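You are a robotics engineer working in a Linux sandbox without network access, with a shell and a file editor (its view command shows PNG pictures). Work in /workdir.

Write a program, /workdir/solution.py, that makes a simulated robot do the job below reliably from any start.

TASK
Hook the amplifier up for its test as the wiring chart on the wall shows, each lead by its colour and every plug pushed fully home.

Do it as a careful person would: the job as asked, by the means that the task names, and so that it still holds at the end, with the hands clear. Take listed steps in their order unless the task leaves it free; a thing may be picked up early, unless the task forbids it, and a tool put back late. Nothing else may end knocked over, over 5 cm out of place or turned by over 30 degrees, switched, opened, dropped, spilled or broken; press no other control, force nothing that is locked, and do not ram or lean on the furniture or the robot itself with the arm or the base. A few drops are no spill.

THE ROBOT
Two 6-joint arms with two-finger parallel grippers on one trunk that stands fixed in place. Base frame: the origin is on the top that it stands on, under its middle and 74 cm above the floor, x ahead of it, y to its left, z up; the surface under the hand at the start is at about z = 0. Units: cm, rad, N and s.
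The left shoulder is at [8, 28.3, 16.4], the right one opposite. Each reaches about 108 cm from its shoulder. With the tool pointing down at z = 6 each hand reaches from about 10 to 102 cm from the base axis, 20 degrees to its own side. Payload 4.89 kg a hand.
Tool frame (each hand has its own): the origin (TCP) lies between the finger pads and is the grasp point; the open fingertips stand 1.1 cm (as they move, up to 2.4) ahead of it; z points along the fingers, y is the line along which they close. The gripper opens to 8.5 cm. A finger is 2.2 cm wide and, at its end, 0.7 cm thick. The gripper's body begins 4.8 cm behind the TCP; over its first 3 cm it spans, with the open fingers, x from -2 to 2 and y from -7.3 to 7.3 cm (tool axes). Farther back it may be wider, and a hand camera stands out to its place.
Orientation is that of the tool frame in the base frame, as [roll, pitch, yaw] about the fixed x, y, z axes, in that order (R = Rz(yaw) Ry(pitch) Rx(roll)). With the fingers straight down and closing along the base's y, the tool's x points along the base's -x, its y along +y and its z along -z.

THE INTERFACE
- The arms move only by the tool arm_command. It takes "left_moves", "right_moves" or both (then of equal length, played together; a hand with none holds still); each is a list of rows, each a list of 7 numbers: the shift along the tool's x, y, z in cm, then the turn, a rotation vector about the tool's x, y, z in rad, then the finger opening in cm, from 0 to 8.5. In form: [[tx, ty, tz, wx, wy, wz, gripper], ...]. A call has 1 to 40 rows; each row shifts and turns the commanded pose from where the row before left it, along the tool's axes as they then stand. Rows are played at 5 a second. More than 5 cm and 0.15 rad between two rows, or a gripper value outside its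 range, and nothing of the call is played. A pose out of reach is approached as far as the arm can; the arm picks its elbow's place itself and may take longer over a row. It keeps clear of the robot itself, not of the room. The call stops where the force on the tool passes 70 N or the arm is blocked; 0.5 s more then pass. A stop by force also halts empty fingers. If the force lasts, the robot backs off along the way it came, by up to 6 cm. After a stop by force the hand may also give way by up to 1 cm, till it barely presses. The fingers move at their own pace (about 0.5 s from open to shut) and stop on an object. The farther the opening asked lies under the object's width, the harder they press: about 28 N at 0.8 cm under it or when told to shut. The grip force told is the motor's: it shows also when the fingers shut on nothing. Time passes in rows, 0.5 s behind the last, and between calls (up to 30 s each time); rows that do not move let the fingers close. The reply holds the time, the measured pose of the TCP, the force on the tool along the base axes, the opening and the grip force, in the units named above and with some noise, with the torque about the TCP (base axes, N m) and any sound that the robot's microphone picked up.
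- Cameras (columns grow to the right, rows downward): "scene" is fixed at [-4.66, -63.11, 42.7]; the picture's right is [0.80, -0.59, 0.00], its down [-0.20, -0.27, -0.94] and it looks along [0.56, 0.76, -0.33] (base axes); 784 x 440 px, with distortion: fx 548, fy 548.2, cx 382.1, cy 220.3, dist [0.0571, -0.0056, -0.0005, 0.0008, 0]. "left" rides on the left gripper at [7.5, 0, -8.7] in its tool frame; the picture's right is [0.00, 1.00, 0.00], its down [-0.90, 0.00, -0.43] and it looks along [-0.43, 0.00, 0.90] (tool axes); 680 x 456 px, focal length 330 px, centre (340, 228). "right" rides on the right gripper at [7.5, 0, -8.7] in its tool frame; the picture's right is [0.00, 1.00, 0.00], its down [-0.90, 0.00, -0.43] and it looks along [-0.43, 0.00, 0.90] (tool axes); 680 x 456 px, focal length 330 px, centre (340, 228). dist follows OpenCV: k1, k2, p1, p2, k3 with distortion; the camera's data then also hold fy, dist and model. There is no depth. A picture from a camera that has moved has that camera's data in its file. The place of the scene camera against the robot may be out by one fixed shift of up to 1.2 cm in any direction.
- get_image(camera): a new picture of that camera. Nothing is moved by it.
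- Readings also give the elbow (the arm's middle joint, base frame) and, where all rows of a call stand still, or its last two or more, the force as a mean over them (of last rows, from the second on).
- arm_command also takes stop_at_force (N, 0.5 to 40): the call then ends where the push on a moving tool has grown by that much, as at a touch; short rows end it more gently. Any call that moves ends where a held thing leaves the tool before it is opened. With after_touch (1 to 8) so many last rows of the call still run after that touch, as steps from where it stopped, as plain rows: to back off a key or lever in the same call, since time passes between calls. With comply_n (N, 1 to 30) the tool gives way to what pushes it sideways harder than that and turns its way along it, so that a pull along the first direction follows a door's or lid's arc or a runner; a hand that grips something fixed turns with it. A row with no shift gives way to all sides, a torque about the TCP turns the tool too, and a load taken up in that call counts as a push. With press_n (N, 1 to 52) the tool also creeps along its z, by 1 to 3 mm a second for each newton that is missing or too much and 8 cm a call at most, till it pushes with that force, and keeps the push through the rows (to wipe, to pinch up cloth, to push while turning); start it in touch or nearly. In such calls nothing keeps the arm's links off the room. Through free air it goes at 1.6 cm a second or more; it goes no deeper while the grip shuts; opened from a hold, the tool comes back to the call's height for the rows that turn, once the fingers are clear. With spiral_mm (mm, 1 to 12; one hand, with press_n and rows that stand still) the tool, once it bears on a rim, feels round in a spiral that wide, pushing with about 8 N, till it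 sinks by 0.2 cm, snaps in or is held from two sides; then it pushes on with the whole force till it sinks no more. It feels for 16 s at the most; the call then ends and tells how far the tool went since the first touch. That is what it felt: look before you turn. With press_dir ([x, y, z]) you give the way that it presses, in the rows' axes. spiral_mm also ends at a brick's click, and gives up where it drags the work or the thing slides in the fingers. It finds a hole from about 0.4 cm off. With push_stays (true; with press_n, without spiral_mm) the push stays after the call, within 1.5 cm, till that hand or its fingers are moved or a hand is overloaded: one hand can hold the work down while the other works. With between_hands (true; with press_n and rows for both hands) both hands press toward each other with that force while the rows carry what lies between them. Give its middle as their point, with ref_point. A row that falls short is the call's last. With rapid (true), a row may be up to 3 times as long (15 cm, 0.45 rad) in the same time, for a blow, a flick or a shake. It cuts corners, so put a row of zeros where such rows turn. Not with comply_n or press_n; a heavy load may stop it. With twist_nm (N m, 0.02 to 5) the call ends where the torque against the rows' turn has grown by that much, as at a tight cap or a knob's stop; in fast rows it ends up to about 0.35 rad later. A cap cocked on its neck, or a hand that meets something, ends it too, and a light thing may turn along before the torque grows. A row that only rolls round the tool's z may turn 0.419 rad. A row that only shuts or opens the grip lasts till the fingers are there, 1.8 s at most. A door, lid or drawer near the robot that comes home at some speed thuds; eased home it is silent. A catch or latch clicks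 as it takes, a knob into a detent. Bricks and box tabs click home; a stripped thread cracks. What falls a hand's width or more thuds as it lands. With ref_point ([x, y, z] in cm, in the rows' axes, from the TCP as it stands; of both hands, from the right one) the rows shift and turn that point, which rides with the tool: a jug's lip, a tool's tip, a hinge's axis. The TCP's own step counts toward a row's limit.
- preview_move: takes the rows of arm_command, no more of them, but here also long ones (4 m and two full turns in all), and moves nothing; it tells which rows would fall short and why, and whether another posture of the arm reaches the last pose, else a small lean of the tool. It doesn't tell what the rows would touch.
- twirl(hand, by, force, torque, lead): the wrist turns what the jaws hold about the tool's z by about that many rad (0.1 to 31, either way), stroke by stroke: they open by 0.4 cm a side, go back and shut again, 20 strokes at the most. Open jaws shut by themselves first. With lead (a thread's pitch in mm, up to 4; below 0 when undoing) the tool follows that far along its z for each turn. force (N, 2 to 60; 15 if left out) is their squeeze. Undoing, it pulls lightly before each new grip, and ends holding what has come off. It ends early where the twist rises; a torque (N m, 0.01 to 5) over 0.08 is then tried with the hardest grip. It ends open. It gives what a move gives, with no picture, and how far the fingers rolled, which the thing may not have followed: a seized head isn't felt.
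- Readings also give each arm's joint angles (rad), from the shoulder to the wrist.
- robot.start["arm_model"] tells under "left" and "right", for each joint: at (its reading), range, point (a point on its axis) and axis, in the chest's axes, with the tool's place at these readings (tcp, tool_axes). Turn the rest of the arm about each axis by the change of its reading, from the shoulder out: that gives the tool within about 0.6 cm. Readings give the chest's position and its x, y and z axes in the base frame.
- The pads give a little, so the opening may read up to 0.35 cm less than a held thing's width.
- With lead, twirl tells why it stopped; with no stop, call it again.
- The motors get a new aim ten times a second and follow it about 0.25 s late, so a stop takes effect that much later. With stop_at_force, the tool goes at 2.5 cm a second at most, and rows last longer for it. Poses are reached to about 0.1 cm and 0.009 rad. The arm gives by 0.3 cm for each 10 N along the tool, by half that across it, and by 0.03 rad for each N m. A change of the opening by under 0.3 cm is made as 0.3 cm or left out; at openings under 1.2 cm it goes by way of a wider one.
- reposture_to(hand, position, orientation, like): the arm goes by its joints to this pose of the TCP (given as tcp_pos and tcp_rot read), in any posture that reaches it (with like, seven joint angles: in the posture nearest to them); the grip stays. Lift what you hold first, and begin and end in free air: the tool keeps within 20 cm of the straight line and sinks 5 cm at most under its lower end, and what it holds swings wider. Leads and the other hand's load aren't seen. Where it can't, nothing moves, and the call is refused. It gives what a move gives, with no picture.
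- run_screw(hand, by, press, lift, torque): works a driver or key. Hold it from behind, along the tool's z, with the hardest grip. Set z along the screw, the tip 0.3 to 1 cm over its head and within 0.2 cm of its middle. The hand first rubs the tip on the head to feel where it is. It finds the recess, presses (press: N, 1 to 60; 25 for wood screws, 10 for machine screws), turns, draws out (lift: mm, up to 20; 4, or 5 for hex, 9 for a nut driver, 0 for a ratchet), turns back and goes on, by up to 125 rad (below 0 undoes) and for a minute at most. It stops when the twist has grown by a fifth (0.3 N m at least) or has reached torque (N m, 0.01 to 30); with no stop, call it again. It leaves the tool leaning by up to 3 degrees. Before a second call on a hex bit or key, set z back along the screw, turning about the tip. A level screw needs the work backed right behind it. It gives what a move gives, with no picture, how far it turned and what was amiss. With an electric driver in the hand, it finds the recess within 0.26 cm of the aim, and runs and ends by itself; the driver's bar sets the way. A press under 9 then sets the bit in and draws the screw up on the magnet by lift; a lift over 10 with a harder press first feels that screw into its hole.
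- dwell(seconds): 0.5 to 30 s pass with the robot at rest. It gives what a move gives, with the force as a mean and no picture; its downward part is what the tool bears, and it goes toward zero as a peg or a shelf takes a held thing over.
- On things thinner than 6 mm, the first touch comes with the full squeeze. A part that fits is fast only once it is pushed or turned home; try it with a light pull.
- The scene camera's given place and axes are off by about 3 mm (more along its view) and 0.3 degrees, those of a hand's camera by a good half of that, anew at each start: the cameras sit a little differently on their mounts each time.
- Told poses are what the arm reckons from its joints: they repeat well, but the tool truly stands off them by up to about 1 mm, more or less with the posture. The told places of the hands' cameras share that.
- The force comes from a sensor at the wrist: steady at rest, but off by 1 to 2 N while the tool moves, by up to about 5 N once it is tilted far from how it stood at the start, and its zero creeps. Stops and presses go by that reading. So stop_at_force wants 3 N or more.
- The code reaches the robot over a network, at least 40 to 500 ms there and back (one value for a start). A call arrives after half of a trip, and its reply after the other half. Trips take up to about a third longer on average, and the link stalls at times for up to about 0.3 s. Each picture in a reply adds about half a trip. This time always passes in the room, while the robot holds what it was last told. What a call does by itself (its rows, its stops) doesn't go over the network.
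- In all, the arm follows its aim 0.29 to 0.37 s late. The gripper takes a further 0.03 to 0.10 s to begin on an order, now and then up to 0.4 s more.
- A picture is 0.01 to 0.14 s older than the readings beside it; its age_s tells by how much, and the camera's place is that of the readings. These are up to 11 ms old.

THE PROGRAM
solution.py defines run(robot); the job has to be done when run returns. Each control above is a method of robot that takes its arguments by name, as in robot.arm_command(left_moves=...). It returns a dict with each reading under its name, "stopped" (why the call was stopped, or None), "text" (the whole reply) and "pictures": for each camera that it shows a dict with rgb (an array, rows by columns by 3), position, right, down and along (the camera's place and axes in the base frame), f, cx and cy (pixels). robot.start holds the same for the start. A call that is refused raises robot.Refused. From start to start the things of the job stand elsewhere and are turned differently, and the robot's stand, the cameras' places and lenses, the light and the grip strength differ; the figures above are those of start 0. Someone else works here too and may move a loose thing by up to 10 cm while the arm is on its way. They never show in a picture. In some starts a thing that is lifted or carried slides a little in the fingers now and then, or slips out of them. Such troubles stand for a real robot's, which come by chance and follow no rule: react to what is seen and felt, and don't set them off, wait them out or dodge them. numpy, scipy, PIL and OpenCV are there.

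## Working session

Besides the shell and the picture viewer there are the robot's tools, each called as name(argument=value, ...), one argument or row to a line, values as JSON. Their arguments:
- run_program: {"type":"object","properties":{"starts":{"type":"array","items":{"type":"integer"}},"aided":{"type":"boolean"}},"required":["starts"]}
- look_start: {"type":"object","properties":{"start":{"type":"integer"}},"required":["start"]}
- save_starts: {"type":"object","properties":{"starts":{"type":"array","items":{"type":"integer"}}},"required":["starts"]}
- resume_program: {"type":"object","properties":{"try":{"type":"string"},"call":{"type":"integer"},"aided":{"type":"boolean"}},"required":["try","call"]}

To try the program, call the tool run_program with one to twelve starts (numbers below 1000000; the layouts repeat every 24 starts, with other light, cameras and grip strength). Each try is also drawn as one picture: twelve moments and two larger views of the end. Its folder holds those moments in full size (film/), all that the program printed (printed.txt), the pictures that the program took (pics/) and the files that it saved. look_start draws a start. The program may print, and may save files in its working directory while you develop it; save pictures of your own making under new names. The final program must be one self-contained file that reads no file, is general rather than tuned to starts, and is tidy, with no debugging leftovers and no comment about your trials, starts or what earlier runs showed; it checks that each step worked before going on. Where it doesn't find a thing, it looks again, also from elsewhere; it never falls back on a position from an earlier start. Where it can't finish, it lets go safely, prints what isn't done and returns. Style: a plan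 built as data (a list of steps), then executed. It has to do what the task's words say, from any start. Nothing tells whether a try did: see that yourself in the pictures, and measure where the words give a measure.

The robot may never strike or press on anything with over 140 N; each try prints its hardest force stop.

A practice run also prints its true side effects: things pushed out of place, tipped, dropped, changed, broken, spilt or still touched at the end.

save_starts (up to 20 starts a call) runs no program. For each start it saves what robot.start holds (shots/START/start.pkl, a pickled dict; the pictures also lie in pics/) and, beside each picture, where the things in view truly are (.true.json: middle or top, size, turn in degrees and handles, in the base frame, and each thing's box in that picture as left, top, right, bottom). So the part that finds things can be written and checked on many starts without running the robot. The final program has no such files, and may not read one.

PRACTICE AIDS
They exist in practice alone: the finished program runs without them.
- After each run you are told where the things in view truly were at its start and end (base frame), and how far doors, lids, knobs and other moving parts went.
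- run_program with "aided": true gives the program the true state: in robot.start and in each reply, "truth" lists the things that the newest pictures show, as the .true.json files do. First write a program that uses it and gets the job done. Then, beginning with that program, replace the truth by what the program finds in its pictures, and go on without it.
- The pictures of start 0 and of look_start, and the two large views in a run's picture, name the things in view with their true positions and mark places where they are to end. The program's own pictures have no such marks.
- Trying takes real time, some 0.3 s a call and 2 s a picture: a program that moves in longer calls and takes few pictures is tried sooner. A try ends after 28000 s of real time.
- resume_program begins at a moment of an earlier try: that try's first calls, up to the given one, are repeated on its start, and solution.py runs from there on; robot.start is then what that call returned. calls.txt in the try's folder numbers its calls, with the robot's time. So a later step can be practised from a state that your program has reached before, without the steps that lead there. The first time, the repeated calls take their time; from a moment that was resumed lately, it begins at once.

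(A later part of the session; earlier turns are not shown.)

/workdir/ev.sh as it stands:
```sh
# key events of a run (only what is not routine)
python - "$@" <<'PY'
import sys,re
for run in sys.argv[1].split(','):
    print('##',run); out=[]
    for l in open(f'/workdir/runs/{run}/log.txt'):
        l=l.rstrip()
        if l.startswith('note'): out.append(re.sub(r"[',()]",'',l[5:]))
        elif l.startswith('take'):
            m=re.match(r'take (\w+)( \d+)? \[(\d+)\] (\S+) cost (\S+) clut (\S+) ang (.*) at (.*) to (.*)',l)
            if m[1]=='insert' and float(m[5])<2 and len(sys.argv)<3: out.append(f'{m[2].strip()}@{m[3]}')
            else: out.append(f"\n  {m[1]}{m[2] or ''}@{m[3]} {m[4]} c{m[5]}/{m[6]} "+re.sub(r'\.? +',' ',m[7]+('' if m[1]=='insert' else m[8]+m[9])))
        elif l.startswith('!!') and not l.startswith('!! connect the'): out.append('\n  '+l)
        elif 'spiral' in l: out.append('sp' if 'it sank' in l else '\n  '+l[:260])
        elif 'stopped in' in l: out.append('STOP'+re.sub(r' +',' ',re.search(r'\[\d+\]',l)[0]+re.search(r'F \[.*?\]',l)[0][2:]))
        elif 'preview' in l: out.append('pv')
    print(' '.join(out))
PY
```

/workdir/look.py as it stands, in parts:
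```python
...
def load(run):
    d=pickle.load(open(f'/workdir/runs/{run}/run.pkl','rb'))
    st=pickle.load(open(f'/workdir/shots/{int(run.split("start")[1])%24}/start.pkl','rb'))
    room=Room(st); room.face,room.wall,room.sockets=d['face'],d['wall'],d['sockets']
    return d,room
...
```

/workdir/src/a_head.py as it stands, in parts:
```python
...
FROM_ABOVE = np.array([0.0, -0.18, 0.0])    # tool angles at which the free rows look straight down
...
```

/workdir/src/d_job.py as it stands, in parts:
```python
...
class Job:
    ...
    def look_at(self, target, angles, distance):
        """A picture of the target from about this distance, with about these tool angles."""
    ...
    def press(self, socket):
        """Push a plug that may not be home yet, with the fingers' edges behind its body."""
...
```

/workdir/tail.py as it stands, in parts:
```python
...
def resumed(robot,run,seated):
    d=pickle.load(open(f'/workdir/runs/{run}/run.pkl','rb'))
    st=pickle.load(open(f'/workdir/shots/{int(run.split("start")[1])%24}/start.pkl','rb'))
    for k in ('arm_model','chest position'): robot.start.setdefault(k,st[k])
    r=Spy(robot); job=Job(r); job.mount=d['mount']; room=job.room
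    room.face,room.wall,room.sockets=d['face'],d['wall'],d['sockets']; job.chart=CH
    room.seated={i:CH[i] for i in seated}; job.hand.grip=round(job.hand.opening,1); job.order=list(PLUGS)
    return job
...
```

run_program(
  starts=[97,98,100,102,103,106,107,108,109,110,115,118],
)

```text
start 97: the program ran to its end; ended at 1005 s after 432 calls; force stops 0; side effects: none; picture: runs/022_start97/film.png
truly, at the start (base frame, cm): blue patch lead middle [29.6, 47.9, 0.3]; blue plug middle [41.1, 43.9, 0.8], turned 59.0 degrees; blue plug middle [38.7, 39.8, 0.8], turned 59.0 degrees; white patch lead middle [24.5, 58.6, 0.3]; white plug middle [35.8, 57.6, 0.6], turned 73.0 degrees; white plug middle [34.4, 53.0, 0.6], turned 73.0 degrees; red patch lead middle [31.1, 19.2, 0.3]; red plug middle [42.2, 16.6, 0.6], turned 65.0 degrees; red plug middle [40.1, 12.2, 0.6], turned 65.0 degrees; black patch lead middle [31.3, 29.7, 0.3]; black plug middle [42.0, 33.1, 0.6], turned 95.0 degrees; black plug middle [42.4, 28.3, 0.6], turned 95.0 degrees; yellow patch lead middle [30.9, -9.1, 0.3]; yellow plug middle [40.3, -2.6, 0.6], turned 112.0 degrees; yellow plug middle [42.2, -7.1, 0.6], turned 112.0 degrees; green patch lead middle [24.8, 6.6, 0.3]
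truly, at the end (base frame, cm): blue patch lead middle [36.0, 47.5, 2.1]; blue plug middle [47.0, 37.5, 4.0], turned 90.0 degrees; white patch lead middle [35.6, 41.3, 1.9]; white plug middle [46.2, 32.7, 4.0], turned 90.0 degrees; red patch lead middle [35.6, 36.0, 2.3]; red plug middle [46.2, 27.9, 4.0], turned 90.0 degrees; black patch lead middle [35.7, 15.6, 1.9]; black plug middle [45.8, 23.1, 3.9], turned 90.0 degrees; black plug middle [46.0, 6.1, 4.0], turned 89.0 degrees; yellow patch lead middle [36.9, 5.9, 2.3]; yellow plug middle [46.2, 18.3, 4.0], turned 91.0 degrees; yellow plug middle [46.2, -2.9, 4.0], turned 90.0 degrees; green patch lead middle [37.1, 1.3, 2.4]; green plug middle [47.0, 13.5, 4.0], turned 90.0 degrees; green plug middle [46.9, -12.3, 4.0], turned 90.0 degrees; rocker block middle [41.4, -28.0, 1.0], turned -94.0 degrees
All six leads are connected and every plug is home.
real 1090

start 98: the program ran to its end; ended at 1135 s after 426 calls; force stops 0; side effects: none; picture: runs/022_start98/film.png
truly, at the start (base frame, cm): blue patch lead middle [29.1, 40.5, 0.3]; blue plug middle [41.2, 39.8, 0.8], turned 75.0 degrees; blue plug middle [40.0, 35.2, 0.8], turned 75.0 degrees; white patch lead middle [31.4, 53.6, 0.3]; white plug middle [42.0, 49.5, 0.6], turned 56.0 degrees; white plug middle [39.4, 45.5, 0.6], turned 56.0 degrees; red patch lead middle [27.2, 16.9, 0.3]; red plug middle [38.0, 13.2, 0.6], turned 58.0 degrees; red plug middle [35.5, 9.1, 0.6], turned 57.0 degrees; black patch lead middle [25.8, 27.3, 0.3]; black plug middle [36.7, 29.5, 0.6], turned 92.0 degrees; black plug middle [36.8, 24.7, 0.6], turned 91.0 degrees; yellow patch lead middle [19.5, -7.3, 0.3]; yellow plug middle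 [30.9, -7.1, 0.6], turned 79.0 degrees; yellow plug middle [30.0, -11.8, 0.6], turned 79.0 degrees; green patch lead middle [27.8, 0.5, 0.3]
truly, at the end (base frame, cm): blue patch lead middle [36.1, 42.5, 2.0]; blue plug middle [47.0, 52.7, 4.0], turned 90.0 degrees; blue plug middle [47.0, 32.5, 4.0], turned 90.0 degrees; white patch lead middle [35.6, 36.2, 1.9]; white plug middle [46.2, 44.3, 4.0], turned 90.0 degrees; white plug middle [46.2, 27.7, 4.0], turned 90.0 degrees; red patch lead middle [35.8, 29.9, 2.3]; red plug middle [46.2, 39.3, 4.0], turned 90.0 degrees; red plug middle [46.2, 22.9, 4.0], turned 90.0 degrees; black patch lead middle [36.0, 11.1, 2.0]; black plug middle [45.9, 18.1, 3.9], turned 89.0 degrees; black plug middle [46.0, 1.1, 4.0], turned 89.0 degrees; yellow patch lead middle [36.2, 2.8, 2.1]; yellow plug middle [46.2, 13.3, 4.0], turned 90.0 degrees; yellow plug middle [46.2, -7.9, 4.0], turned 90.0 degrees; green patch lead middle [37.3, -4.4, 2.0]
All six leads are connected and every plug is home.
real 1117

start 100: the program ran to its end; ended at 1141 s after 454 calls; force stops 0; side effects: none; picture: runs/022_start100/film.png
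truly, at the start (base frame, cm): blue patch lead middle [26.7, 38.5, 0.3]; blue plug middle [38.9, 39.0, 0.8], turned 81.0 degrees; blue plug middle [38.1, 34.3, 0.8], turned 81.0 degrees; white patch lead middle [25.9, 55.3, 0.3]; white plug middle [37.4, 52.8, 0.6], turned 55.0 degrees; white plug middle [34.7, 48.9, 0.6], turned 55.0 degrees; red patch lead middle [29.6, 17.0, 0.5]; red plug middle [41.1, 16.4, 0.6], turned 71.0 degrees; red plug middle [39.5, 11.9, 0.6], turned 71.0 degrees; black patch lead middle [22.9, 24.1, 0.3]; black plug middle [34.1, 25.3, 0.6], turned 84.0 degrees; black plug middle [33.5, 20.5, 0.6], turned 84.0 degrees; yellow patch lead middle [19.7, -9.8, 0.3]; yellow plug middle [31.1, -8.8, 0.6], turned 83.0 degrees; yellow plug middle [30.6, -13.5, 0.6], turned 83.0 degrees; green patch lead middle [24.4, 8.4, 0.3]
truly, at the end (base frame, cm): blue patch lead middle [36.0, 42.5, 2.1]; blue plug middle [47.0, 52.7, 4.0], turned 90.0 degrees; blue plug middle [47.0, 32.5, 4.0], turned 90.0 degrees; white patch lead middle [35.7, 35.1, 1.9]; white plug middle [46.2, 44.3, 4.0], turned 90.0 degrees; white plug middle [46.2, 27.7, 4.0], turned 90.0 degrees; red patch lead middle [35.6, 30.5, 2.2]; red plug middle [46.2, 39.3, 4.0], turned 90.0 degrees; red plug middle [46.2, 22.9, 4.0], turned 90.0 degrees; black patch lead middle [35.7, 9.8, 1.9]; black plug middle [46.0, 18.1, 4.0], turned 90.0 degrees; black plug middle [46.0, 1.1, 4.0], turned 89.0 degrees; yellow patch lead middle [36.2, 2.8, 2.3]; yellow plug middle [46.2, 13.3, 4.0], turned 90.0 degrees; yellow plug middle [46.2, -7.9, 4.0], turned 90.0 degrees; green patch lead middle [37.2, -4.2, 1.9]
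All six leads are connected and every plug is home.
real 1109

start 102: the program ran to its end; ended at 1103 s after 488 calls; force stops 0; side effects: none; picture: runs/022_start102/film.png
truly, at the start (base frame, cm): blue patch lead middle [27.9, 38.0, 0.3]; blue plug middle [39.4, 42.3, 0.8], turned 99.0 degrees; blue plug middle [40.1, 37.5, 0.8], turned 99.0 degrees; white patch lead middle [28.2, 52.0, 0.3]; white plug middle [39.6, 52.5, 0.6], turned 80.0 degrees; white plug middle [38.8, 47.8, 0.6], turned 80.0 degrees; red patch lead middle [23.6, 8.2, 0.3]; red plug middle [33.8, 13.3, 0.6], turned 104.0 degrees; red plug middle [35.0, 8.7, 0.6], turned 104.0 degrees; black patch lead middle [31.0, 19.2, 0.3]; black plug middle [39.5, 26.4, 0.6], turned 118.0 degrees; black plug middle [41.8, 22.1, 0.6], turned 118.0 degrees; yellow patch lead middle [24.6, -9.3, 0.3]; yellow plug middle [36.0, -8.9, 0.6], turned 80.0 degrees; yellow plug middle [35.1, -13.6, 0.6], turned 80.0 degrees; green patch lead middle [23.1, -0.4, 0.3]
truly, at the end (base frame, cm): blue patch lead middle [36.0, 42.5, 2.1]; blue plug middle [47.0, 52.7, 4.0], turned 90.0 degrees; blue plug middle [47.0, 32.5, 4.0], turned 90.0 degrees; white patch lead middle [35.7, 36.3, 1.9]; white plug middle [46.2, 27.7, 4.0], turned 90.0 degrees; red patch lead middle [35.7, 30.1, 2.1]; red plug middle [46.2, 22.9, 4.0], turned 90.0 degrees; black patch lead middle [37.5, 13.6, 2.6]; black plug middle [45.8, 18.1, 3.9], turned 89.0 degrees; black plug middle [46.0, 1.2, 4.0], turned 89.0 degrees; yellow patch lead middle [36.7, 1.4, 2.2]; yellow plug middle [46.2, 13.3, 4.0], turned 91.0 degrees; yellow plug middle [46.2, -7.9, 4.0], turned 90.0 degrees; green patch lead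 middle [37.4, -3.3, 2.3]; green plug middle [47.0, 8.5, 4.0], turned 90.0 degrees; green plug middle [47.0, -17.3, 4.0], turned 90.0 degrees
All six leads are connected and every plug is home.
real 1183

start 103: the program ran to its end; ended at 1479 s after 582 calls; force stops 0; side effects: none; picture: runs/022_start103/film.png
truly, at the start (base frame, cm): blue patch lead middle [28.8, 55.3, 0.8]; blue plug middle [40.6, 52.0, 0.8], turned 62.0 degrees; blue plug middle [38.3, 47.8, 0.8], turned 62.0 degrees; white patch lead middle [19.3, 56.8, 0.3]; white plug middle [30.3, 59.6, 0.6], turned 92.0 degrees; white plug middle [30.5, 54.8, 0.6], turned 92.0 degrees; red patch lead middle [28.9, 23.2, 0.3]; red plug middle [39.2, 28.2, 0.6], turned 104.0 degrees; red plug middle [40.3, 23.5, 0.6], turned 104.0 degrees; black patch lead middle [29.3, 39.6, 0.3]; black plug middle [40.5, 39.7, 0.6], turned 78.0 degrees; black plug middle [39.5, 35.0, 0.6], turned 78.0 degrees; yellow patch lead middle [18.3, 4.4, 0.4]; yellow plug middle [29.6, 4.2, 0.6], turned 78.0 degrees; yellow plug middle [28.7, -0.4, 0.6], turned 76.0 degrees; green patch lead middle [26.8, 8.8, 0.3]
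truly, at the end (base frame, cm): blue patch lead middle [36.4, 53.4, 2.8]; blue plug middle [47.0, 62.7, 4.0], turned 90.0 degrees; blue plug middle [47.0, 42.5, 4.0], turned -90.0 degrees; white patch lead middle [37.9, 46.4, 2.7]; white plug middle [46.2, 37.7, 4.0], turned 89.0 degrees; red patch lead middle [35.6, 40.9, 2.9]; red plug middle [46.2, 32.9, 4.0], turned 90.0 degrees; black patch lead middle [38.3, 23.9, 2.9]; black plug middle [46.0, 28.1, 4.0], turned 89.0 degrees; black plug middle [46.0, 11.2, 4.0], turned 88.0 degrees; yellow patch lead middle [36.2, 12.9, 2.1]; yellow plug middle [46.2, 23.3, 4.0], turned 90.0 degrees; yellow plug middle [46.2, 2.1, 4.0], turned 90.0 degrees; green patch lead middle [37.2, 5.8, 1.9]; green plug middle [47.0, 18.5, 4.0], turned 90.0 degrees; green plug middle [47.0, -7.3, 4.0], turned 90.0 degrees
All six leads are connected and every plug is home.
real 1462

start 106: the program ran to its end; ended at 1259 s after 554 calls; force stops 0; side effects: none; picture: runs/022_start106/film.png
truly, at the start (base frame, cm): blue patch lead middle [24.9, 38.7, 0.3]; blue plug middle [36.8, 41.0, 0.8], turned 89.0 degrees; blue plug middle [36.8, 36.2, 0.8], turned 89.0 degrees; white patch lead middle [21.1, 52.9, 0.3]; white plug middle [32.1, 49.7, 0.6], turned 61.0 degrees; white plug middle [29.7, 45.5, 0.6], turned 61.0 degrees; red patch lead middle [31.1, 16.2, 0.3]; red plug middle [42.3, 18.5, 0.6], turned 90.0 degrees; red plug middle [42.3, 13.7, 0.6], turned 90.0 degrees; black patch lead middle [27.5, 25.0, 0.3]; black plug middle [37.6, 29.8, 0.6], turned 103.0 degrees; black plug middle [38.7, 25.2, 0.6], turned 103.0 degrees; yellow patch lead middle [31.2, -18.1, 0.3]; yellow plug middle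 [40.7, -11.7, 0.6], turned 111.0 degrees; yellow plug middle [42.5, -16.2, 0.6], turned 111.0 degrees; green patch lead middle [24.5, 4.0, 0.3]
truly, at the end (base frame, cm): blue patch lead middle [36.0, 42.5, 2.1]; blue plug middle [47.0, 52.7, 4.0], turned 90.0 degrees; blue plug middle [47.0, 32.5, 4.0], turned 90.0 degrees; white patch lead middle [35.6, 36.1, 1.9]; white plug middle [46.2, 44.3, 4.0], turned 90.0 degrees; white plug middle [46.2, 27.7, 4.0], turned 90.0 degrees; red patch lead middle [36.3, 30.1, 3.2]; red plug middle [46.2, 39.3, 4.0], turned -90.0 degrees; red plug middle [46.2, 22.9, 4.0], turned 90.0 degrees; black patch lead middle [39.8, 12.5, 3.2]; black plug middle [45.9, 18.1, 3.9], turned 89.0 degrees; black plug middle [45.9, 1.1, 4.0], turned 89.0 degrees; yellow patch lead middle [36.2, 2.8, 2.0]; yellow plug middle [46.2, 13.3, 4.0], turned 90.0 degrees; yellow plug middle [46.2, -7.9, 4.0], turned 90.0 degrees; green patch lead middle [37.2, -4.2, 1.9]
All six leads are connected and every plug is home.
real 1410

start 107: the program ran to its end; ended at 1197 s after 500 calls; force stops 0; side effects: none; picture: runs/022_start107/film.png
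truly, at the start (base frame, cm): blue patch lead middle [23.9, 37.9, 0.3]; blue plug middle [37.7, 39.7, 0.8], turned 94.0 degrees; blue plug middle [33.7, 34.0, 0.8], turned 87.0 degrees; white patch lead middle [24.3, 48.7, 0.3]; white plug middle [35.6, 49.7, 0.6], turned 83.0 degrees; white plug middle [35.1, 44.9, 0.6], turned 83.0 degrees; red patch lead middle [30.4, 9.5, 0.3]; red plug middle [39.4, 16.3, 0.6], turned 117.0 degrees; red plug middle [41.6, 12.1, 0.6], turned 114.0 degrees; black patch lead middle [28.5, 27.8, 0.3]; black plug middle [39.2, 30.8, 0.6], turned 99.0 degrees; black plug middle [39.6, 26.2, 0.6], turned 91.0 degrees; yellow patch lead middle [30.1, -4.1, 0.5]; yellow plug middle [41.2, -6.7, 0.6], turned 69.0 degrees; yellow plug middle [39.5, -10.3, 0.6], turned 65.0 degrees; green patch lead middle [29.2, -0.1, 0.3]
truly, at the end (base frame, cm): blue patch lead middle [36.1, 42.4, 2.1]; blue plug middle [47.0, 32.5, 4.0], turned 90.0 degrees; white patch lead middle [35.7, 36.2, 1.9]; white plug middle [46.2, 27.7, 4.0], turned 90.0 degrees; red patch lead middle [35.6, 30.3, 2.3]; red plug middle [46.2, 22.9, 4.0], turned 90.0 degrees; black patch lead middle [36.2, 11.6, 2.0]; black plug middle [46.0, 18.1, 3.9], turned 90.0 degrees; black plug middle [46.0, 1.1, 4.0], turned 90.0 degrees; yellow patch lead middle [36.8, 1.1, 2.2]; yellow plug middle [46.2, 13.3, 4.0], turned 91.0 degrees; yellow plug middle [46.2, -7.9, 4.0], turned 90.0 degrees; green patch lead middle [37.3, -3.3, 2.5]; green plug middle [47.0, 8.5, 4.0], turned 90.0 degrees; green plug middle [47.0, -17.3, 4.0], turned 90.0 degrees; rocker block middle [41.4, -33.0, 1.0], turned -94.0 degrees
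withdraw - the arm was held up on its way
All six leads are connected and every plug is home.
real 1264

start 108: the program ran to its end; ended at 2828 s after 1033 calls; force stops 0; side effects: none; picture: runs/022_start108/film.png
truly, at the start (base frame, cm): blue patch lead middle [24.4, 21.5, 0.3]; blue plug middle [32.9, 28.9, 0.8], turned 111.0 degrees; blue plug middle [36.9, 25.3, 0.8], turned 118.0 degrees; white patch lead middle [25.2, 46.9, 0.3]; white plug middle [36.5, 48.9, 0.6], turned 88.0 degrees; white plug middle [36.3, 44.1, 0.6], turned 88.0 degrees; red patch lead middle [18.3, 12.6, 0.3]; red plug middle [29.3, 10.7, 0.6], turned 70.0 degrees; red plug middle [28.1, 6.4, 0.6], turned 68.0 degrees; black patch lead middle [22.0, 18.1, 0.6]; black plug middle [34.0, 19.8, 0.7], turned 89.0 degrees; black plug middle [31.8, 14.8, 0.6], turned 90.0 degrees; yellow patch lead middle [23.9, -21.1, 0.3]; yellow plug middle [32.7, -13.8, 0.6], turned 117.0 degrees; yellow plug middle [34.9, -18.1, 0.6], turned 117.0 degrees; green patch lead middle [23.1, -10.0, 0.3]
truly, at the end (base frame, cm): blue patch lead middle [31.1, 37.6, 1.9]; blue plug middle [42.0, 47.7, 4.0], turned 90.0 degrees; blue plug middle [42.0, 27.5, 4.0], turned 90.0 degrees; white patch lead middle [33.7, 31.7, 3.4]; white plug middle [41.2, 22.7, 4.0], turned 91.0 degrees; white plug middle [41.2, 39.3, 4.0], turned 90.0 degrees; red patch lead middle [33.0, 22.0, 2.9]; red plug middle [41.2, 34.3, 4.0], turned 91.0 degrees; red plug middle [41.2, 17.9, 4.0], turned 90.0 degrees; black patch lead middle [30.7, 5.1, 1.8]; black plug middle [40.9, 13.1, 3.9], turned 89.0 degrees; black plug middle [40.9, -3.9, 3.9], turned 89.0 degrees; yellow patch lead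 middle [32.0, -4.3, 1.8]; yellow plug middle [41.2, 8.3, 4.0], turned 91.0 degrees; yellow plug middle [41.2, -12.9, 4.0], turned 90.0 degrees; green patch lead middle [32.3, -8.6, 2.1]
connect white - the fingers did not shut on the plug alone
connect white - the fingers did not shut on the plug alone
connect white - the fingers did not shut on the plug alone
connect white - the fingers did not shut on the plug alone
connect white - the fingers did not shut on the plug alone
connect white - the lead is caught
connect white - the fingers did not shut on the plug alone
connect white - the fingers did not shut on the plug alone
connect white - the pin did not find the hole
connect white - the lead is caught
All six leads are connected and every plug is home.
real 2460

start 109: the program ran to its end; ended at 1184 s after 474 calls; force stops 0; side effects: none; picture: runs/022_start109/film.png
truly, at the start (base frame, cm): blue patch lead middle [23.8, 41.5, 0.3]; blue plug middle [34.9, 46.5, 0.8], turned 103.0 degrees; blue plug middle [36.0, 41.8, 0.8], turned 103.0 degrees; white patch lead middle [25.3, 54.0, 0.3]; white plug middle [36.2, 57.5, 0.6], turned 96.0 degrees; white plug middle [36.6, 52.7, 0.6], turned 96.0 degrees; red patch lead middle [18.5, 20.2, 0.3]; red plug middle [29.3, 23.8, 0.6], turned 97.0 degrees; red plug middle [29.9, 19.0, 0.6], turned 97.0 degrees; black patch lead middle [25.5, 27.4, 0.3]; black plug middle [35.2, 31.2, 0.6], turned 113.0 degrees; black plug middle [37.1, 26.9, 0.6], turned 113.0 degrees; yellow patch lead middle [16.8, -3.1, 0.3]; yellow plug middle [28.2, -2.4, 0.6], turned 81.0 degrees; yellow plug middle [27.5, -7.1, 0.6], turned 81.0 degrees; green patch lead middle [18.6, 5.0, 0.3]
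truly, at the end (base frame, cm): blue patch lead middle [31.1, 47.5, 2.0]; blue plug middle [42.0, 57.7, 4.0], turned 90.0 degrees; blue plug middle [42.0, 37.5, 4.0], turned 90.0 degrees; white patch lead middle [30.7, 40.9, 1.8]; white plug middle [41.2, 49.3, 4.0], turned 90.0 degrees; white plug middle [41.2, 32.7, 4.0], turned 90.0 degrees; red patch lead middle [30.8, 35.0, 2.1]; red plug middle [41.2, 44.3, 4.0], turned 90.0 degrees; red plug middle [41.2, 27.9, 4.0], turned 90.0 degrees; black patch lead middle [32.5, 18.6, 2.6]; black plug middle [40.9, 23.1, 3.9], turned 90.0 degrees; black plug middle [41.0, 6.1, 4.0], turned 89.0 degrees; yellow patch lead middle [31.2, 7.9, 2.0]; yellow plug middle [41.2, 18.3, 4.0], turned 90.0 degrees; yellow plug middle [41.2, -2.9, 4.0], turned 90.0 degrees; green patch lead middle [32.3, 0.8, 1.9]
All six leads are connected and every plug is home.
real 1238

start 110: the program ran to its end; ended at 982 s after 461 calls; force stops 0; side effects: none; picture: runs/022_start110/film.png
truly, at the start (base frame, cm): blue patch lead middle [26.1, 37.2, 0.3]; blue plug middle [38.1, 34.8, 0.8], turned 67.0 degrees; blue plug middle [36.2, 30.4, 0.8], turned 67.0 degrees; white patch lead middle [30.2, 50.5, 1.8]; white plug middle [40.0, 48.9, 0.6], turned 64.0 degrees; white plug middle [37.9, 44.5, 0.6], turned 64.0 degrees; red patch lead middle [27.0, 5.0, 0.3]; red plug middle [38.3, 6.8, 0.6], turned 87.0 degrees; red plug middle [38.0, 2.0, 0.6], turned 87.0 degrees; black patch lead middle [25.3, 22.6, 0.3]; black plug middle [36.3, 20.4, 0.6], turned 66.0 degrees; black plug middle [34.3, 16.1, 0.6], turned 66.0 degrees; yellow patch lead middle [29.9, -15.3, 0.3]; yellow plug middle [41.3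, -15.2, 0.6], turned 78.0 degrees; yellow plug middle [40.3, -19.9, 0.6], turned 78.0 degrees; green patch lead middle [27.2, -6.4, 0.3]
truly, at the end (base frame, cm): blue patch lead middle [36.1, 37.7, 2.0]; blue plug middle [47.0, 27.5, 4.0], turned 90.0 degrees; white patch lead middle [42.5, 30.6, 2.2]; white plug middle [46.2, 22.7, 4.0], turned 90.0 degrees; red patch lead middle [35.7, 25.2, 2.0]; red plug middle [46.2, 17.9, 4.0], turned 90.0 degrees; black patch lead middle [35.7, 5.0, 1.9]; black plug middle [46.0, 13.1, 3.9], turned 91.0 degrees; black plug middle [46.0, -3.9, 4.0], turned 89.0 degrees; yellow patch lead middle [36.2, -2.4, 2.1]; yellow plug middle [46.2, 8.3, 4.0], turned 90.0 degrees; yellow plug middle [46.2, -12.9, 4.0], turned 90.0 degrees; green patch lead middle [37.2, -9.1, 2.1]; green plug middle [47.0, 3.5, 4.0], turned 90.0 degrees; green plug middle [47.0, -22.3, 4.0], turned 90.0 degrees; rocker block middle [41.4, -38.0, 1.0], turned -94.0 degrees
All six leads are connected and every plug is home.
real 1096

start 115: the program ran to its end; ended at 1016 s after 450 calls; force stops 0; side effects: none; picture: runs/022_start115/film.png
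truly, at the start (base frame, cm): blue patch lead middle [27.0, 31.4, 0.6]; blue plug middle [33.4, 40.6, 0.8], turned 126.0 degrees; blue plug middle [39.3, 36.9, 0.7], turned 122.0 degrees; white patch lead middle [25.4, 50.7, 0.3]; white plug middle [36.7, 52.2, 0.6], turned 85.0 degrees; white plug middle [36.3, 47.4, 0.6], turned 85.0 degrees; red patch lead middle [27.4, 7.6, 0.3]; red plug middle [37.6, 12.7, 0.6], turned 104.0 degrees; red plug middle [38.8, 8.1, 0.6], turned 104.0 degrees; black patch lead middle [26.8, 28.5, 0.3]; black plug middle [37.4, 24.7, 0.6], turned 57.0 degrees; black plug middle [34.6, 20.7, 0.6], turned 58.0 degrees; yellow patch lead middle [30.6, -15.1, 0.3]; yellow plug middle [40.9, -10.2, 0.6], turned 103.0 degrees; yellow plug middle [42.0, -14.9, 0.6], turned 103.0 degrees; green patch lead middle [26.1, -4.6, 0.3]
truly, at the end (base frame, cm): blue patch lead middle [36.0, 42.5, 2.0]; blue plug middle [47.0, 52.7, 4.0], turned 90.0 degrees; blue plug middle [47.0, 32.5, 4.0], turned 90.0 degrees; white patch lead middle [35.6, 36.0, 1.9]; white plug middle [46.2, 44.3, 4.0], turned 90.0 degrees; white plug middle [46.2, 27.7, 4.0], turned 90.0 degrees; red patch lead middle [35.6, 30.6, 2.1]; red plug middle [46.2, 39.3, 4.0], turned 90.0 degrees; red plug middle [46.2, 22.9, 4.0], turned 90.0 degrees; black patch lead middle [35.7, 10.0, 1.9]; black plug middle [46.0, 18.1, 4.0], turned 90.0 degrees; black plug middle [46.0, 1.1, 4.0], turned 90.0 degrees; yellow patch lead middle [36.2, 2.6, 2.1]; yellow plug middle [46.2, 13.3, 4.0], turned 90.0 degrees; yellow plug middle [46.2, -7.9, 4.0], turned 90.0 degrees; green patch lead middle [37.2, -4.2, 2.2]
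All six leads are connected and every plug is home.
real 1042

start 118: the program ran to its end; ended at 1326 s after 503 calls; force stops 0; side effects: none; picture: runs/022_start118/film.png
truly, at the start (base frame, cm): blue patch lead middle [24.7, 35.2, 0.3]; blue plug middle [35.9, 40.1, 0.8], turned 102.0 degrees; blue plug middle [36.9, 35.5, 0.8], turned 102.0 degrees; white patch lead middle [21.3, 55.3, 0.3]; white plug middle [32.9, 54.1, 0.6], turned 64.0 degrees; white plug middle [30.8, 49.8, 0.6], turned 64.0 degrees; red patch lead middle [20.6, 13.3, 0.5]; red plug middle [32.0, 14.7, 0.6], turned 92.0 degrees; red plug middle [31.3, 10.7, 0.6], turned 85.0 degrees; black patch lead middle [22.2, 17.2, 0.3]; black plug middle [29.8, 24.8, 0.6], turned 121.0 degrees; black plug middle [33.2, 20.9, 0.6], turned 119.0 degrees; yellow patch lead middle [22.5, -4.0, 0.5]; yellow plug middle [32.9, -8.5, 0.6], turned 59.0 degrees; yellow plug middle [30.4, -12.2, 0.6], turned 56.0 degrees; green patch lead middle [22.1, -1.4, 0.4]
truly, at the end (base frame, cm): blue patch lead middle [31.1, 42.5, 2.0]; blue plug middle [42.0, 52.7, 4.0], turned 90.0 degrees; blue plug middle [42.0, 32.5, 4.0], turned 90.0 degrees; white patch lead middle [30.7, 35.3, 2.0]; white plug middle [41.2, 44.3, 4.0], turned 90.0 degrees; white plug middle [41.2, 27.7, 4.0], turned 90.0 degrees; red patch lead middle [31.2, 29.7, 3.4]; red plug middle [41.2, 39.3, 4.0], turned -90.0 degrees; red plug middle [41.2, 22.9, 4.0], turned 90.0 degrees; black patch lead middle [30.6, 9.8, 1.9]; black plug middle [40.9, 18.1, 3.9], turned 91.0 degrees; black plug middle [40.9, 1.1, 4.0], turned 89.0 degrees; yellow patch lead middle [31.8, 2.6, 2.9]; yellow plug middle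 [41.2, -7.9, 4.0], turned -90.0 degrees; yellow plug middle [41.2, 13.3, 4.0], turned 90.0 degrees; green patch lead middle [32.4, -3.7, 2.1]
All six leads are connected and every plug is home.
real 1340
```

```bash
cd /workdir; sh ev.sh 022_start97,022_start102,022_start103,022_start106,022_start107,022_start108,022_start118 | cut -c1-420
```

```text
## 022_start97
order green black white blue red yellow 
  aside@47 red(41.4,11.6,-25;0.82) c1.7/0.00 [-25 5 0.][39.6 12.5][42 10.1] 8@61 sp 11@88 sp 9@125 sp 6@149 
    [161] t=296 (30) n=5 {'press_n': 8, 'spiral_mm': 7} [44.66 23.34  5.88] F [-6.0, -4.4, -13.9] o 1.19  left_mean force: [-7.37, 1.38, 0.83] the left tool went since the first touch: [0.43, 0.32, -0.22] 4@181 sp 1@206 sp 3@237 sp 0@265 sp 2@301 sp 
  insert 5@329 red(43.2,13.3,-57;0.81) c2.3/0.00 [-57 10 4.] STOP[336][-2.3, 1.9, -5.2] sp 7@363 sp 
  insert 10@386 yellow(46.5,-9.1,-39;0.80) c2.0/0.00 [-39 29 4.] sp inspect missing []
## 022_start102
order green black white blue red yellow 
  aside@47 yellow(37.5,-9.2,-11;0.82) c0.7/0.05 [-11 5 0.][35.5 -8.8][39 -7.6] 
  aside@61 yellow(36.7,-14.0,-11;0.81) c0.4/0.00 [-11 5 0.][ 34.7 -13.6][ 32 -16.6] 8@76 11@103 
  aside@140 red(35.3,13.6,14;0.83) c1.0/0.03 [14 5 0.][33.7 13.2][28.3 18.1] 9@154 sp 6@178 
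    [189] t=353 (29) n=5 {'press_n': 8, 'spiral_mm': 7} [44.94 18.44  5.85] F [-9.5, 12.4, 9.2] o 1.19  left_mean force: [-6.85, 1.48, -0.03] the left tool went since the first touch: [0.3, 0.23, -0.13] 
  aside@210 blue(40.0,42.3,8;0.85) c1.5/0.00 [8 5 0.][38 42.][41 41.4] 4@224 sp 1@248 sp 3@281 0@310 sp 
  drag@347 red(34.9,14.2,15;0.82) c1.2/1.08 [5 0 0.][26.7 12.4][19.7 11.8] 2@358 sp 5@385 7@419 sp 10@443 inspect missing []
## 022_start103
order green black blue white red yellow 8@59 sp 11@87 sp 
  aside@123 red(40.4,28.6,14;0.82) c0.3/0.00 [14 5 0.][38.5 28.1][37.8 31 ] 9@137 sp 6@161 
  aside@193 white(31.8,54.8,1;0.78) c3.9/0.05 [1 0 0.][30 54.7][31 62.4] 3@209 0@238 
  drag@276 white(34.2,60.3,45;0.59) c7.5/2.71 [ 41 -11 0.][28.5 54.8][20.5 55.5] 4@288 sp 
  aside@317 white(33.9,61.6,71;0.62) c4.9/0.90 [117 5 0.][33.5 60.1][31.2 61.6] 1@331 sp press 1 1@404 sp 2@437 sp 5@461 
    [472] t=1146 (41) n=5 {'press_n': 8, 'spiral_mm': 7} [44.85 32.82  6.33] F [-7.4, -2.2, -0.7] o 1.16  left_mean force: [-7.02, 0.06, 0.07] the left tool went since the first touch: [0.8, -0.08, 0.11] 7@511 sp 10@538 sp inspect missing []
## 022_start106
order green black white blue red yellow 
  aside@49 yellow(43.8,-15.5,21;0.81) c0.5/0.00 [21 10 0.][ 41.7 -16.3][ 41.6 -20.3] 8@63 sp 11@91 
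  aside@129 red(43.6,18.8,0;0.81) c0.3/0.00 [0 5 0.][41.6 18.8][41.8 21.6] 9@143 sp STOP[166][-4.2, -0.4, 2.6] giveway 166 press 9 6@187 
  aside@219 blue(37.3,41.1,-1;0.84) c0.4/0.00 [-1 5 0.][35.3 41.2][38.8 39.8] 4@233 pv pv sp 1@264 sp 3@297 sp 0@323 
  aside@360 red(43.2,19.3,39;0.65) c4.6/0.61 [16 5 0.][41.6 18.1][41.8 21.9] STOP[367][-4.2, 1.1, -3.3] STOP[369][-5.1, 0.4, 0.6] giveway 369 STOP[371][2.4, -0.7, -7.1] STOP[378][-1.2, -6.2, -5.9] giveway 378 STOP[381][-1.1, -5.3, -4.4] giveway 381 STOP[384][-0.7, -5.8, -3.8] giveway 384 STOP[387][-1.5, 5.3, -3.7] giveway 387 STOP[390][-3.1, 0.3, -3.9] giveway 390 STOP[393][0.4, -4.5, -4.2] giveway 393 STOP[396][0.4,
  drag@403 red(43.9,22.6,16;0.67) c1.2/1.53 [19 0 0.][38.7 21.1][33.9 19.4] 2@414 sp 
  drag@437 red(42.3,14.8,-48;0.65) c2.4/1.38 [-37 0 0.][35 22.2][24.3 24.8] 5@448 sp 7@482 sp 10@509 inspect missing []
## 022_start107
order green black white blue red yellow 
  drag@47 green(40.9,4.5,15;0.84) c6.6/1.38 [11 0 0.][35.6 3.1][30.7 6.6] 
  drag@59 green(36.5,7.7,16;0.83) c4.6/1.07 [30 0 0.][31.3 6.2][27.4 5.3] 
  insert 8@70 green(33.2,7.7,26;0.82) c2.7/0.33 [26 15 0.] sp 11@99 
  aside@138 red(38.6,15.2,16;0.82) c0.2/0.00 [16 5 0.][36.6 14.6][37.8 12.7] 9@152 6@175 sp 
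  aside@208 blue(34.2,33.9,-4;0.85) c0.4/0.00 [-4 0 0.][32.4 34 ][36 34.7] 4@222 1@246 3@279 sp 0@305 sp 2@341 sp lost red 
  insert 5@369 red(42.9,8.4,-56;0.82) c2.0/0.00 [-79 5 9.] sp 7@403 sp lost yellow 
  insert 10@454 yellow(45.9,-15.0,-46;0.73) c2.4/0.01 [-46 39 0.] 
    [466] t=1077 (35) n=5 {'press_n': 8, 'spiral_mm': 7} [43.56 -7.98  6.1 ] F [-6.3, -2.8, -3.6] o 1.15  left_mean force: [-7.22, -2.25, -2.02] the left tool went since the first touch: [0.67, -0.07, 0.05] inspect missing []
## 022_start108
order blue white red yellow green black 0@50 sp 3@76 sp 
  aside@112 black(35.1,22.7,-24;0.79) c2.6/0.00 [-24 5 0.][33.3 23.5][33 26.2] 
  insert 1@159 white(37.7,44.2,-1;0.84) c2.9/0.03 [10 10 9.] sp FISH white 213 
  !! fish_out the fingers did not shut on the plug alone FISH white 269 
  !! fish_out the fingers did not shut on the plug alone FISH white 324 
  !! fish_out the fingers did not shut on the plug alone FISH white 379 
  !! fish_out the fingers did not shut on the plug alone FISH white 434 FISH white 490 
  !! fish_out the fingers did not shut on the plug alone 2@521 5@545 sp 
  aside@579 green(33.9,-8.4,17;0.84) c0.3/0.00 [17 5 0.][32 -9.][34 -6.7] 7@593 sp 10@618 sp 8@651 sp 11@678 9@716 sp 6@743 sp inspect missing [4] FISH white 823 STOP[842][5.9, -0.4, -1.9] STOP[844][10.8, 0.2, -3.9] giveway 844 STOP[846][2.4, 0.4, -5.4] STOP[848][5.6, 1.3, -9.0] giveway 848 STOP[850][2.9, 0.9, -8.1] STOP[852][5.2, 2.8, -9.3] giveway 852 
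  !! carry the lead is caught 
  !! fish_out the lead is caught FISH white 861 white40.051.840;0.66 
  !! fish_out the fingers did not shut on the plug alone 
  drag@901 white(38.6,50.3,47;0.39) c6.2/1.37 [82 23 0.][34.1 44.4][31.5 36.9] STOP[905][-0.6, -0.4, 5.1] 
  !! move_aside the fingers did not shut on the plug alone 
  drag@912 white(39.5,50.6,51;0.45) c9.6/1.80 [53 11 6.][33.1 43 ][31.8 34.1] 4@923 pv sp 
  !! enter the pin did not find the hole 
  !! insert the pin did not find the hole lost white FISH white 971 white42.222.7-1;0.82 STOP[980][0.6, 0.3, -2.4] STOP[982][3.6, -0.1, -4.5] giveway 982 STOP[983][-2.3, 0.0, -2.7] STOP[984][-0.9, 0.4, -6.3] STOP[986][0.8, -1.5, -7.2] giveway 986 STOP[987][-1.9, 0.0, -5.2] STOP[988][-2.2, 0.0, -8.1] STOP[990][1.6, -2.0, -9.1] giveway 990 STOP[991][-1.4, 0.4, -4.1] 
  !! carry the lead is caught 
  !! fish_out the lead is caught inspect missing [4] press 4
## 022_start118
order green black white blue red yellow 
  aside@47 yellow(31.4,-12.8,-35;0.81) c0.5/0.00 [-35 5 0.][ 29.8 -11.7][ 24.9 -13.4] 8@61 sp 11@88 
  aside@126 red(33.3,14.8,2;0.82) c0.5/0.00 [2 5 0.][31.3 14.7][34.9 14 ] 9@140 
    [151] t=316 (31) n=5 {'press_n': 8, 'spiral_mm': 7} [40.    0.99  6.02] F [-6.0, -11.6, -7.8] o 1.19  left_mean force: [-6.92, -0.3, -0.31] the left tool went since the first touch: [0.35, -0.06, 0.0] 6@162 
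    [174] t=382 (29) n=5 {'press_n': 8, 'spiral_mm': 7} [39.98 17.89  5.98] F [-5.6, -4.6, -2.5] o 1.19  left_mean force: [-6.87, -0.34, -0.49] the left tool went since the first touch: [0.3, -0.17, -0.05] 4@194 sp 1@216 3@250 sp 0@278 2@316 sp lost red 
  drag@372 red(41.2,9.7,-41;0.80) c1.4/0.00 [-36 0 0.][36.2 13.9][32.2 16.8] 5@384 sp 7@419 sp 
  aside@443 yellow(36.8,-19.9,-64;0.82) c2.7/0.17 [-110 -5 9.][ 35.8 -18.6][ 34.6 -20.7] 10@458 sp inspect missing []
```

```bash
cd /workdir; for r in 97 102 98 100 106; do echo "## $r"; grep -E "^prof black|^gap black" runs/022_start$r/log.txt | cut -c1-330; grep -A14 -E "^take insert (6|9) " runs/022_start$r/log.txt | grep press_n | cut -c1-260; done
```

```text
## 97
prof black -0.43:8:-1,3 -0.39:14:-0,3 -0.31:17:0,2 -0.09:16:1,2 0.05:16*:1,2 0.11:21:-2,2 0.11:27:-1,3 0.09:11:-2,-3 tilt 0.16 0.01
prof black -0.56:16:-6,-6 -0.56:22:-6,0 -0.52:29:-4,0 -0.21:27*:-2,2 -0.20:32:-2,1 -0.23:13:-1,-1 tilt 0.23 0.03
gap black -0.0400000000000002
gap black -0.12000000000000016
  [135] t=229 (4) n=10 {'press_n': 7} [44.71  6.03  5.99] F [-6.5, 1.8, 2.3] o 1.19  left_mean force: [-3.42, 1.51, 1.71]
  [136] t=234 (8) n=5 {'press_n': 8, 'spiral_mm': 7} [44.89  6.08  6.  ] F [-1.7, 1.5, 1.0] o 1.19 stopped in row 5 (left hand): it sank and bears again, or is held from two sides; the comm left_mean force: [-8.19, 0.28, 2.14] the left tool went since the firs
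  [160] t=279 (5) n=10 {'press_n': 7} [44.19 23.05  6.09] F [-5.0, 5.0, 2.5] o 1.19  left_mean force: [-3.19, 3.55, 2.06]
  [161] t=296 (30) n=5 {'press_n': 8, 'spiral_mm': 7} [44.66 23.34  5.88] F [-6.0, -4.4, -13.9] o 1.19  left_mean force: [-7.37, 1.38, 0.83] the left tool went since the first touch: [0.43, 0.32, -0.22]
## 102
prof black -0.44:6:0,1 -0.43:11:-2,3 -0.37:15:1,1 -0.30:18:-1,2 0.04:14*:-2,1 0.10:18:1,2 0.12:25:-1,2 0.08:10:0,-2 tilt 0.16 0.02
prof black -0.39:15:4,7 -0.38:20:2,6 -0.34:24:-1,4 -0.32:26:-2,2 0.01:23*:-1,-0 0.02:29:-2,1 0.01:11:-4,-4 tilt 0.15 0.03
gap black -0.0400000000000002
gap black -0.12000000000000016
  [164] t=284 (4) n=10 {'press_n': 7} [44.81  1.19  6.03] F [-5.4, 2.5, 0.6] o 1.19  left_mean force: [-2.94, 1.61, 0.61]
  [165] t=292 (13) n=5 {'press_n': 8, 'spiral_mm': 7} [44.99  1.28  6.06] F [-1.3, 0.4, -0.5] o 1.19 stopped in row 5 (left hand): it sank and bears again, or is held from two sides; the comm left_mean force: [-7.22, 2.17, 0.68] the left tool went since the fi
  [188] t=336 (5) n=10 {'press_n': 7} [44.66 18.23  5.98] F [-6.4, 2.9, 2.4] o 1.19  left_mean force: [-3.41, 1.77, 1.2]
  [189] t=353 (29) n=5 {'press_n': 8, 'spiral_mm': 7} [44.94 18.44  5.85] F [-9.5, 12.4, 9.2] o 1.19  left_mean force: [-6.85, 1.48, -0.03] the left tool went since the first touch: [0.3, 0.23, -0.13]
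## 98
prof black -0.10:7:0,1 -0.08:11:1,0 0.12:12*:1,0 0.25:14:-2,1 0.26:21:-1,3 0.26:25:-1,1 0.23:14:-2,-1 tilt 0.14 0.03
prof black -0.37:6:-1,2 -0.36:13:-0,4 -0.29:18:-0,3 -0.24:21:-1,1 0.11:17*:-1,0 0.12:25:-0,4 0.22:28:0,1 0.19:13:-1,-1 tilt 0.16 0.02
gap black -0.20000000000000012
gap black -0.0400000000000002
  [121] t=248 (5) n=10 {'press_n': 7} [44.47  0.98  6.07] F [-1.6, -1.1, 0.4] o 1.2  left_mean force: [-1.36, -0.91, 0.38]
  [122] t=258 (16) n=5 {'press_n': 8, 'spiral_mm': 7} [45.16  0.96  6.09] F [-0.9, -0.3, -0.3] o 1.2 stopped in row 5 (left hand): it sank and bears again, or is held from two sides; the comm left_mean force: [-8.19, -0.73, 1.47] the left tool went since the f
  [144] t=311 (6) n=10 {'press_n': 7} [44.4  18.07  6.03] F [-1.5, -0.5, 0.8] o 1.2  left_mean force: [-1.54, -0.99, 0.68]
  [145] t=320 (16) n=5 {'press_n': 8, 'spiral_mm': 7} [44.92 18.01  6.02] F [-1.7, -2.0, 0.2] o 1.2 stopped in row 5 (left hand): it sank and bears again, or is held from two sides; the comm left_mean force: [-8.76, -0.12, 1.07] the left tool went since the fi
## 100
prof black -0.41:8:-1,-0 -0.31:13:-1,0 -0.24:16:-1,2 -0.08:16:-0,-0 0.14:16*:1,1 0.17:20:0,-0 0.23:24:2,0 0.20:10:0,-4 tilt 0.16 0.02
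prof black -0.32:8:-1,2 -0.19:9:-1,1 0.02:9*:-1,-1 0.14:13:-1,0 0.15:19:1,2 0.17:21:1,1 0.13:9:1,-3 tilt 0.17 0.01
gap black -0.12000000000000016
gap black -0.08000000000000018
  [153] t=313 (5) n=10 {'press_n': 7} [44.72  1.13  6.01] F [-5.5, -0.5, 2.0] o 1.2  left_mean force: [-2.64, -0.2, 0.71]
  [176] t=366 (5) n=10 {'press_n': 7} [44.78 18.15  5.96] F [-4.2, -2.1, -1.8] o 1.2  left_mean force: [-2.09, -1.09, -1.05]
## 106
prof black -0.35:6:0,1 -0.34:12:0,2 -0.32:17:2,2 -0.27:23:1,2 -0.18:25:-1,-1 -0.05:25:-0,-1 0.19:26:0,-0 0.37:26:-1,-2 0.67:24:1,-2 0.64:8:-0,-4 tilt 0.16 0.03
prof black -0.72:-0:0,-0 -0.52:0:-1,-0 -0.41:4:1,-0 -0.38:11:0,1 -0.36:16:1,2 -0.36:20:-0,1 -0.33:26:-1,2 0.05:20*:-2,0 0.06:26:-1,2 0.03:12:-2,-1 tilt 0.00 0.02
prof black -0.33:8:-2,2 -0.27:10:-1,2 -0.11:13:-2,0 0.12:12*:-1,1 0.21:16:1,2 0.23:23:-1,1 0.24:25:0,1 0.21:12:-1,-3 tilt 0.16 0.02
gap black -0.12000000000000016
gap black -0.0400000000000002
  [153] t=269 (4) n=10 {'press_n': 7} [44.63  1.21  6.01] F [-6.7, -0.6, 1.1] o 1.2  left_mean force: [-3.44, -0.78, 0.25]
  [154] t=279 (18) n=5 {'press_n': 8, 'spiral_mm': 7} [44.88  1.19  5.81] F [-1.4, -1.8, -0.3] o 1.2 stopped in row 5 (left hand): it sank and bears again, or is held from two sides; the comm left_mean force: [-8.03, -1.34, 0.35] the left tool went since the f
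  [197] t=351 (5) n=10 {'press_n': 7} [44.76 18.2   5.94] F [-5.9, -1.8, 1.0] o 1.2  left_mean force: [-2.2, -1.32, 0.1]
```

```bash
cd /workdir; grep -n -A28 -E "^take insert 6 " runs/022_start97/log.txt | cut -c1-150 | tail -16; grep -n -A28 -E "^take insert 6 " runs/022_start102/log.txt | cut -c1-150 | tail -14; cat exp.py; cat > exp.py <<'E'
def tr(r,tag):
    p=r.get_image(camera='left')
    print(tag,[(t['name'],t.get('middle'),t.get('turn_deg',t.get('turn'))) for t in p['truth'] if 'plug' in t['name'] and t['middle'][2]>3])
def run(robot):
    job=resumed(robot,'022_start97',[8,11,9,6]); r=job.robot; room=job.room
    def see(tag):
        job.look_at(room.sockets[6]-[3,5,0],FROM_ABOVE,24); tr(r,tag)
    see('before')
    job.home={6,8,9,11}; job.doubtful={6}
    job.press(6); see('after')
E
python - <<'E'
import json,glob
f=glob.glob('/workdir/shots/0/**/*left*.true.json',recursive=True)[0]
print(json.dumps(json.load(open(f)))[:700])
E
```

```text
156-  [165] t=300 (1) n=1  [44.95 23.09  5.78] F [-26.7, -2.3, 1.9] o 1.19  heard: snap
157-  [166] t=301 (1) n=1  [44.96 23.1   5.78] F [-31.6, -2.0, 0.8] o 1.19 
158-  [167] t=302 (1) n=1  [44.93 23.08  5.75] F [-13.2, -0.7, -1.4] o 1.19 
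159-prof black -0.56:16:-6,-6 -0.56:22:-6,0 -0.52:29:-4,0 -0.21:27*:-2,2 -0.20:32:-2,1 -0.23:13:-1,-1 tilt 0.23 0.03
160-  [168] t=303 (1) n=1  [44.95 23.07  5.76] F [-0.8, 0.5, 0.9] o 2.35  left_mean force: [-0.97, 0.65, 1.0]
161-  [169] t=305 (1) n=2 {'stop_at_force': 6} [45.29 23.14  9.31] F [-0.1, 0.7, 1.2] o 2.35 
162-== clear_way white after call 169
163-  [171] t=312 (4) n=5 {'stop_at_force': 12.0} [40.29 21.94 24.13] F [0.4, 0.5, -0.7] o 2.35 
164-  [172] pic
165-loose blue(39.2,39.5,-30;0.84) red(44.0,16.2,-5;0.81) red(44.1,10.0,-4;0.74)
166-  [174] t=325 (6) n=7 {'stop_at_force': 12.0} [40.36 49.17 24.13] F [0.6, -0.2, -0.2] o 2.35 
167-  [175] pic
168-loose blue(41.8,43.6,-31;0.84) blue(39.3,39.4,-32;0.84) white(37.2,57.1,-18;0.81) white(35.8,52.5,-18;0.80)
169-  [177] t=348 (12) n=14 {'stop_at_force': 12.0} [40.22 -5.14 24.01] F [0.1, 0.4, -0.2] o 2.35 
170-  [178] pic
171-loose red(44.1,10.0,-1;0.82) yellow(43.5,-6.7,22;0.81) yellow(41.7,-2.3,22;0.81)
183-  [196] t=359 (1) n=1  [45.36 18.23  5.76] F [-10.8, -3.5, -4.1] o 1.16 
184-prof black -0.39:15:4,7 -0.38:20:2,6 -0.34:24:-1,4 -0.32:26:-2,2 0.01:23*:-1,-0 0.02:29:-2,1 0.01:11:-4,-4 tilt 0.15 0.03
185-  [197] t=361 (2) n=1  [45.39 18.24  5.77] F [0.8, -0.2, 0.4] o 2.24  left_mean force: [0.52, -0.04, 0.56]
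186-  [198] t=363 (1) n=2 {'stop_at_force': 6} [45.69 18.31  9.36] F [0.5, -0.2, 0.2] o 2.28 
187-== clear_way white after call 198
188-  [200] t=370 (4) n=4 {'stop_at_force': 12.0} [40.27 17.04 24.14] F [-0.3, 0.0, 0.3] o 2.28 
189-  [201] pic
190-loose blue(40.8,37.6,10;0.79) red(34.8,14.2,15;0.82) red(36.1,9.0,8;0.81)
191-  [203] t=382 (6) n=7 {'stop_at_force': 12.0} [40.26 42.47 23.98] F [-0.3, -0.4, 0.9] o 2.24 
192-  [204] pic
193-loose blue(40.0,42.4,9;0.85) blue(40.7,37.6,9;0.84) white(40.9,52.3,-9;0.83) white(40.2,47.5,-10;0.81)
194-  [206] t=404 (12) n=14 {'stop_at_force': 12.0} [ 40.1  -10.13  24.27] F [-0.4, 0.7, 1.3] o 2.24 
195-  [207] pic
196-loose red(36.2,9.0,9;0.78) yellow(40.9,-7.8,-1;0.80) yellow(34.3,-17.3,-18;0.78)
def run(robot):
    nine=robot.start['time']<T9
    job=resumed(robot,*(('018_start9',[0,1,2,3,4,6,9]) if nine else ('018_start8',[0,2,3,5,7,8,9,10,11]))); r=job.robot
    job.execute([('connect','red' if nine else 'black')]); print(job.room.seated.keys(),job.home)
    job.look_at([job.room.face-11,job.room.wall-40,0],FROM_ABOVE,36)
    pickle.dump(dict(log=r.pics,mount=job.mount,sockets=job.room.sockets,face=job.room.face,wall=job.room.wall),open('run.pkl','wb'))
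T9=700
{"time_s": 0.0, "things": [{"name": "blue patch lead", "centre": [21.3, 30.9, 0.3], "corners": [[15.7, 34.0, 0.2], [15.1, 28.1, 0.2], [30.0, 28.4, 0.8], [30.1, 33.2, 0.8]], "top_z": 0.8}, {"name": "blue plug", "centre": [33.3, 33.2, 0.8], "size": [1.5, 1.5, 6.8], "yaw": 89.0, "tilt": 90, "foot_top_z": [0.0, 1.5], "box": [324, 0, 341, 68]}, {"name": "blue plug", "centre": [33.2, 28.4, 0.8], "size": [1.5, 1.5, 6.8], "yaw": 89.0, "tilt": 90, "foot_top_z": [0.0, 1.5], "box": [272, 0, 290, 67]}, {"name": "white patch lead", "centre": [30.3, 39.3, 0.3], "corners": [[23.7, 38.8, 0.2], [26.9, 33.7, 0.2], [39.1, 42.0, 0.6], [36.3, 45.8, 0.6]], "top_z": 0.6, "box": [349, 0, 463, 95]}, {"name": "white 
```

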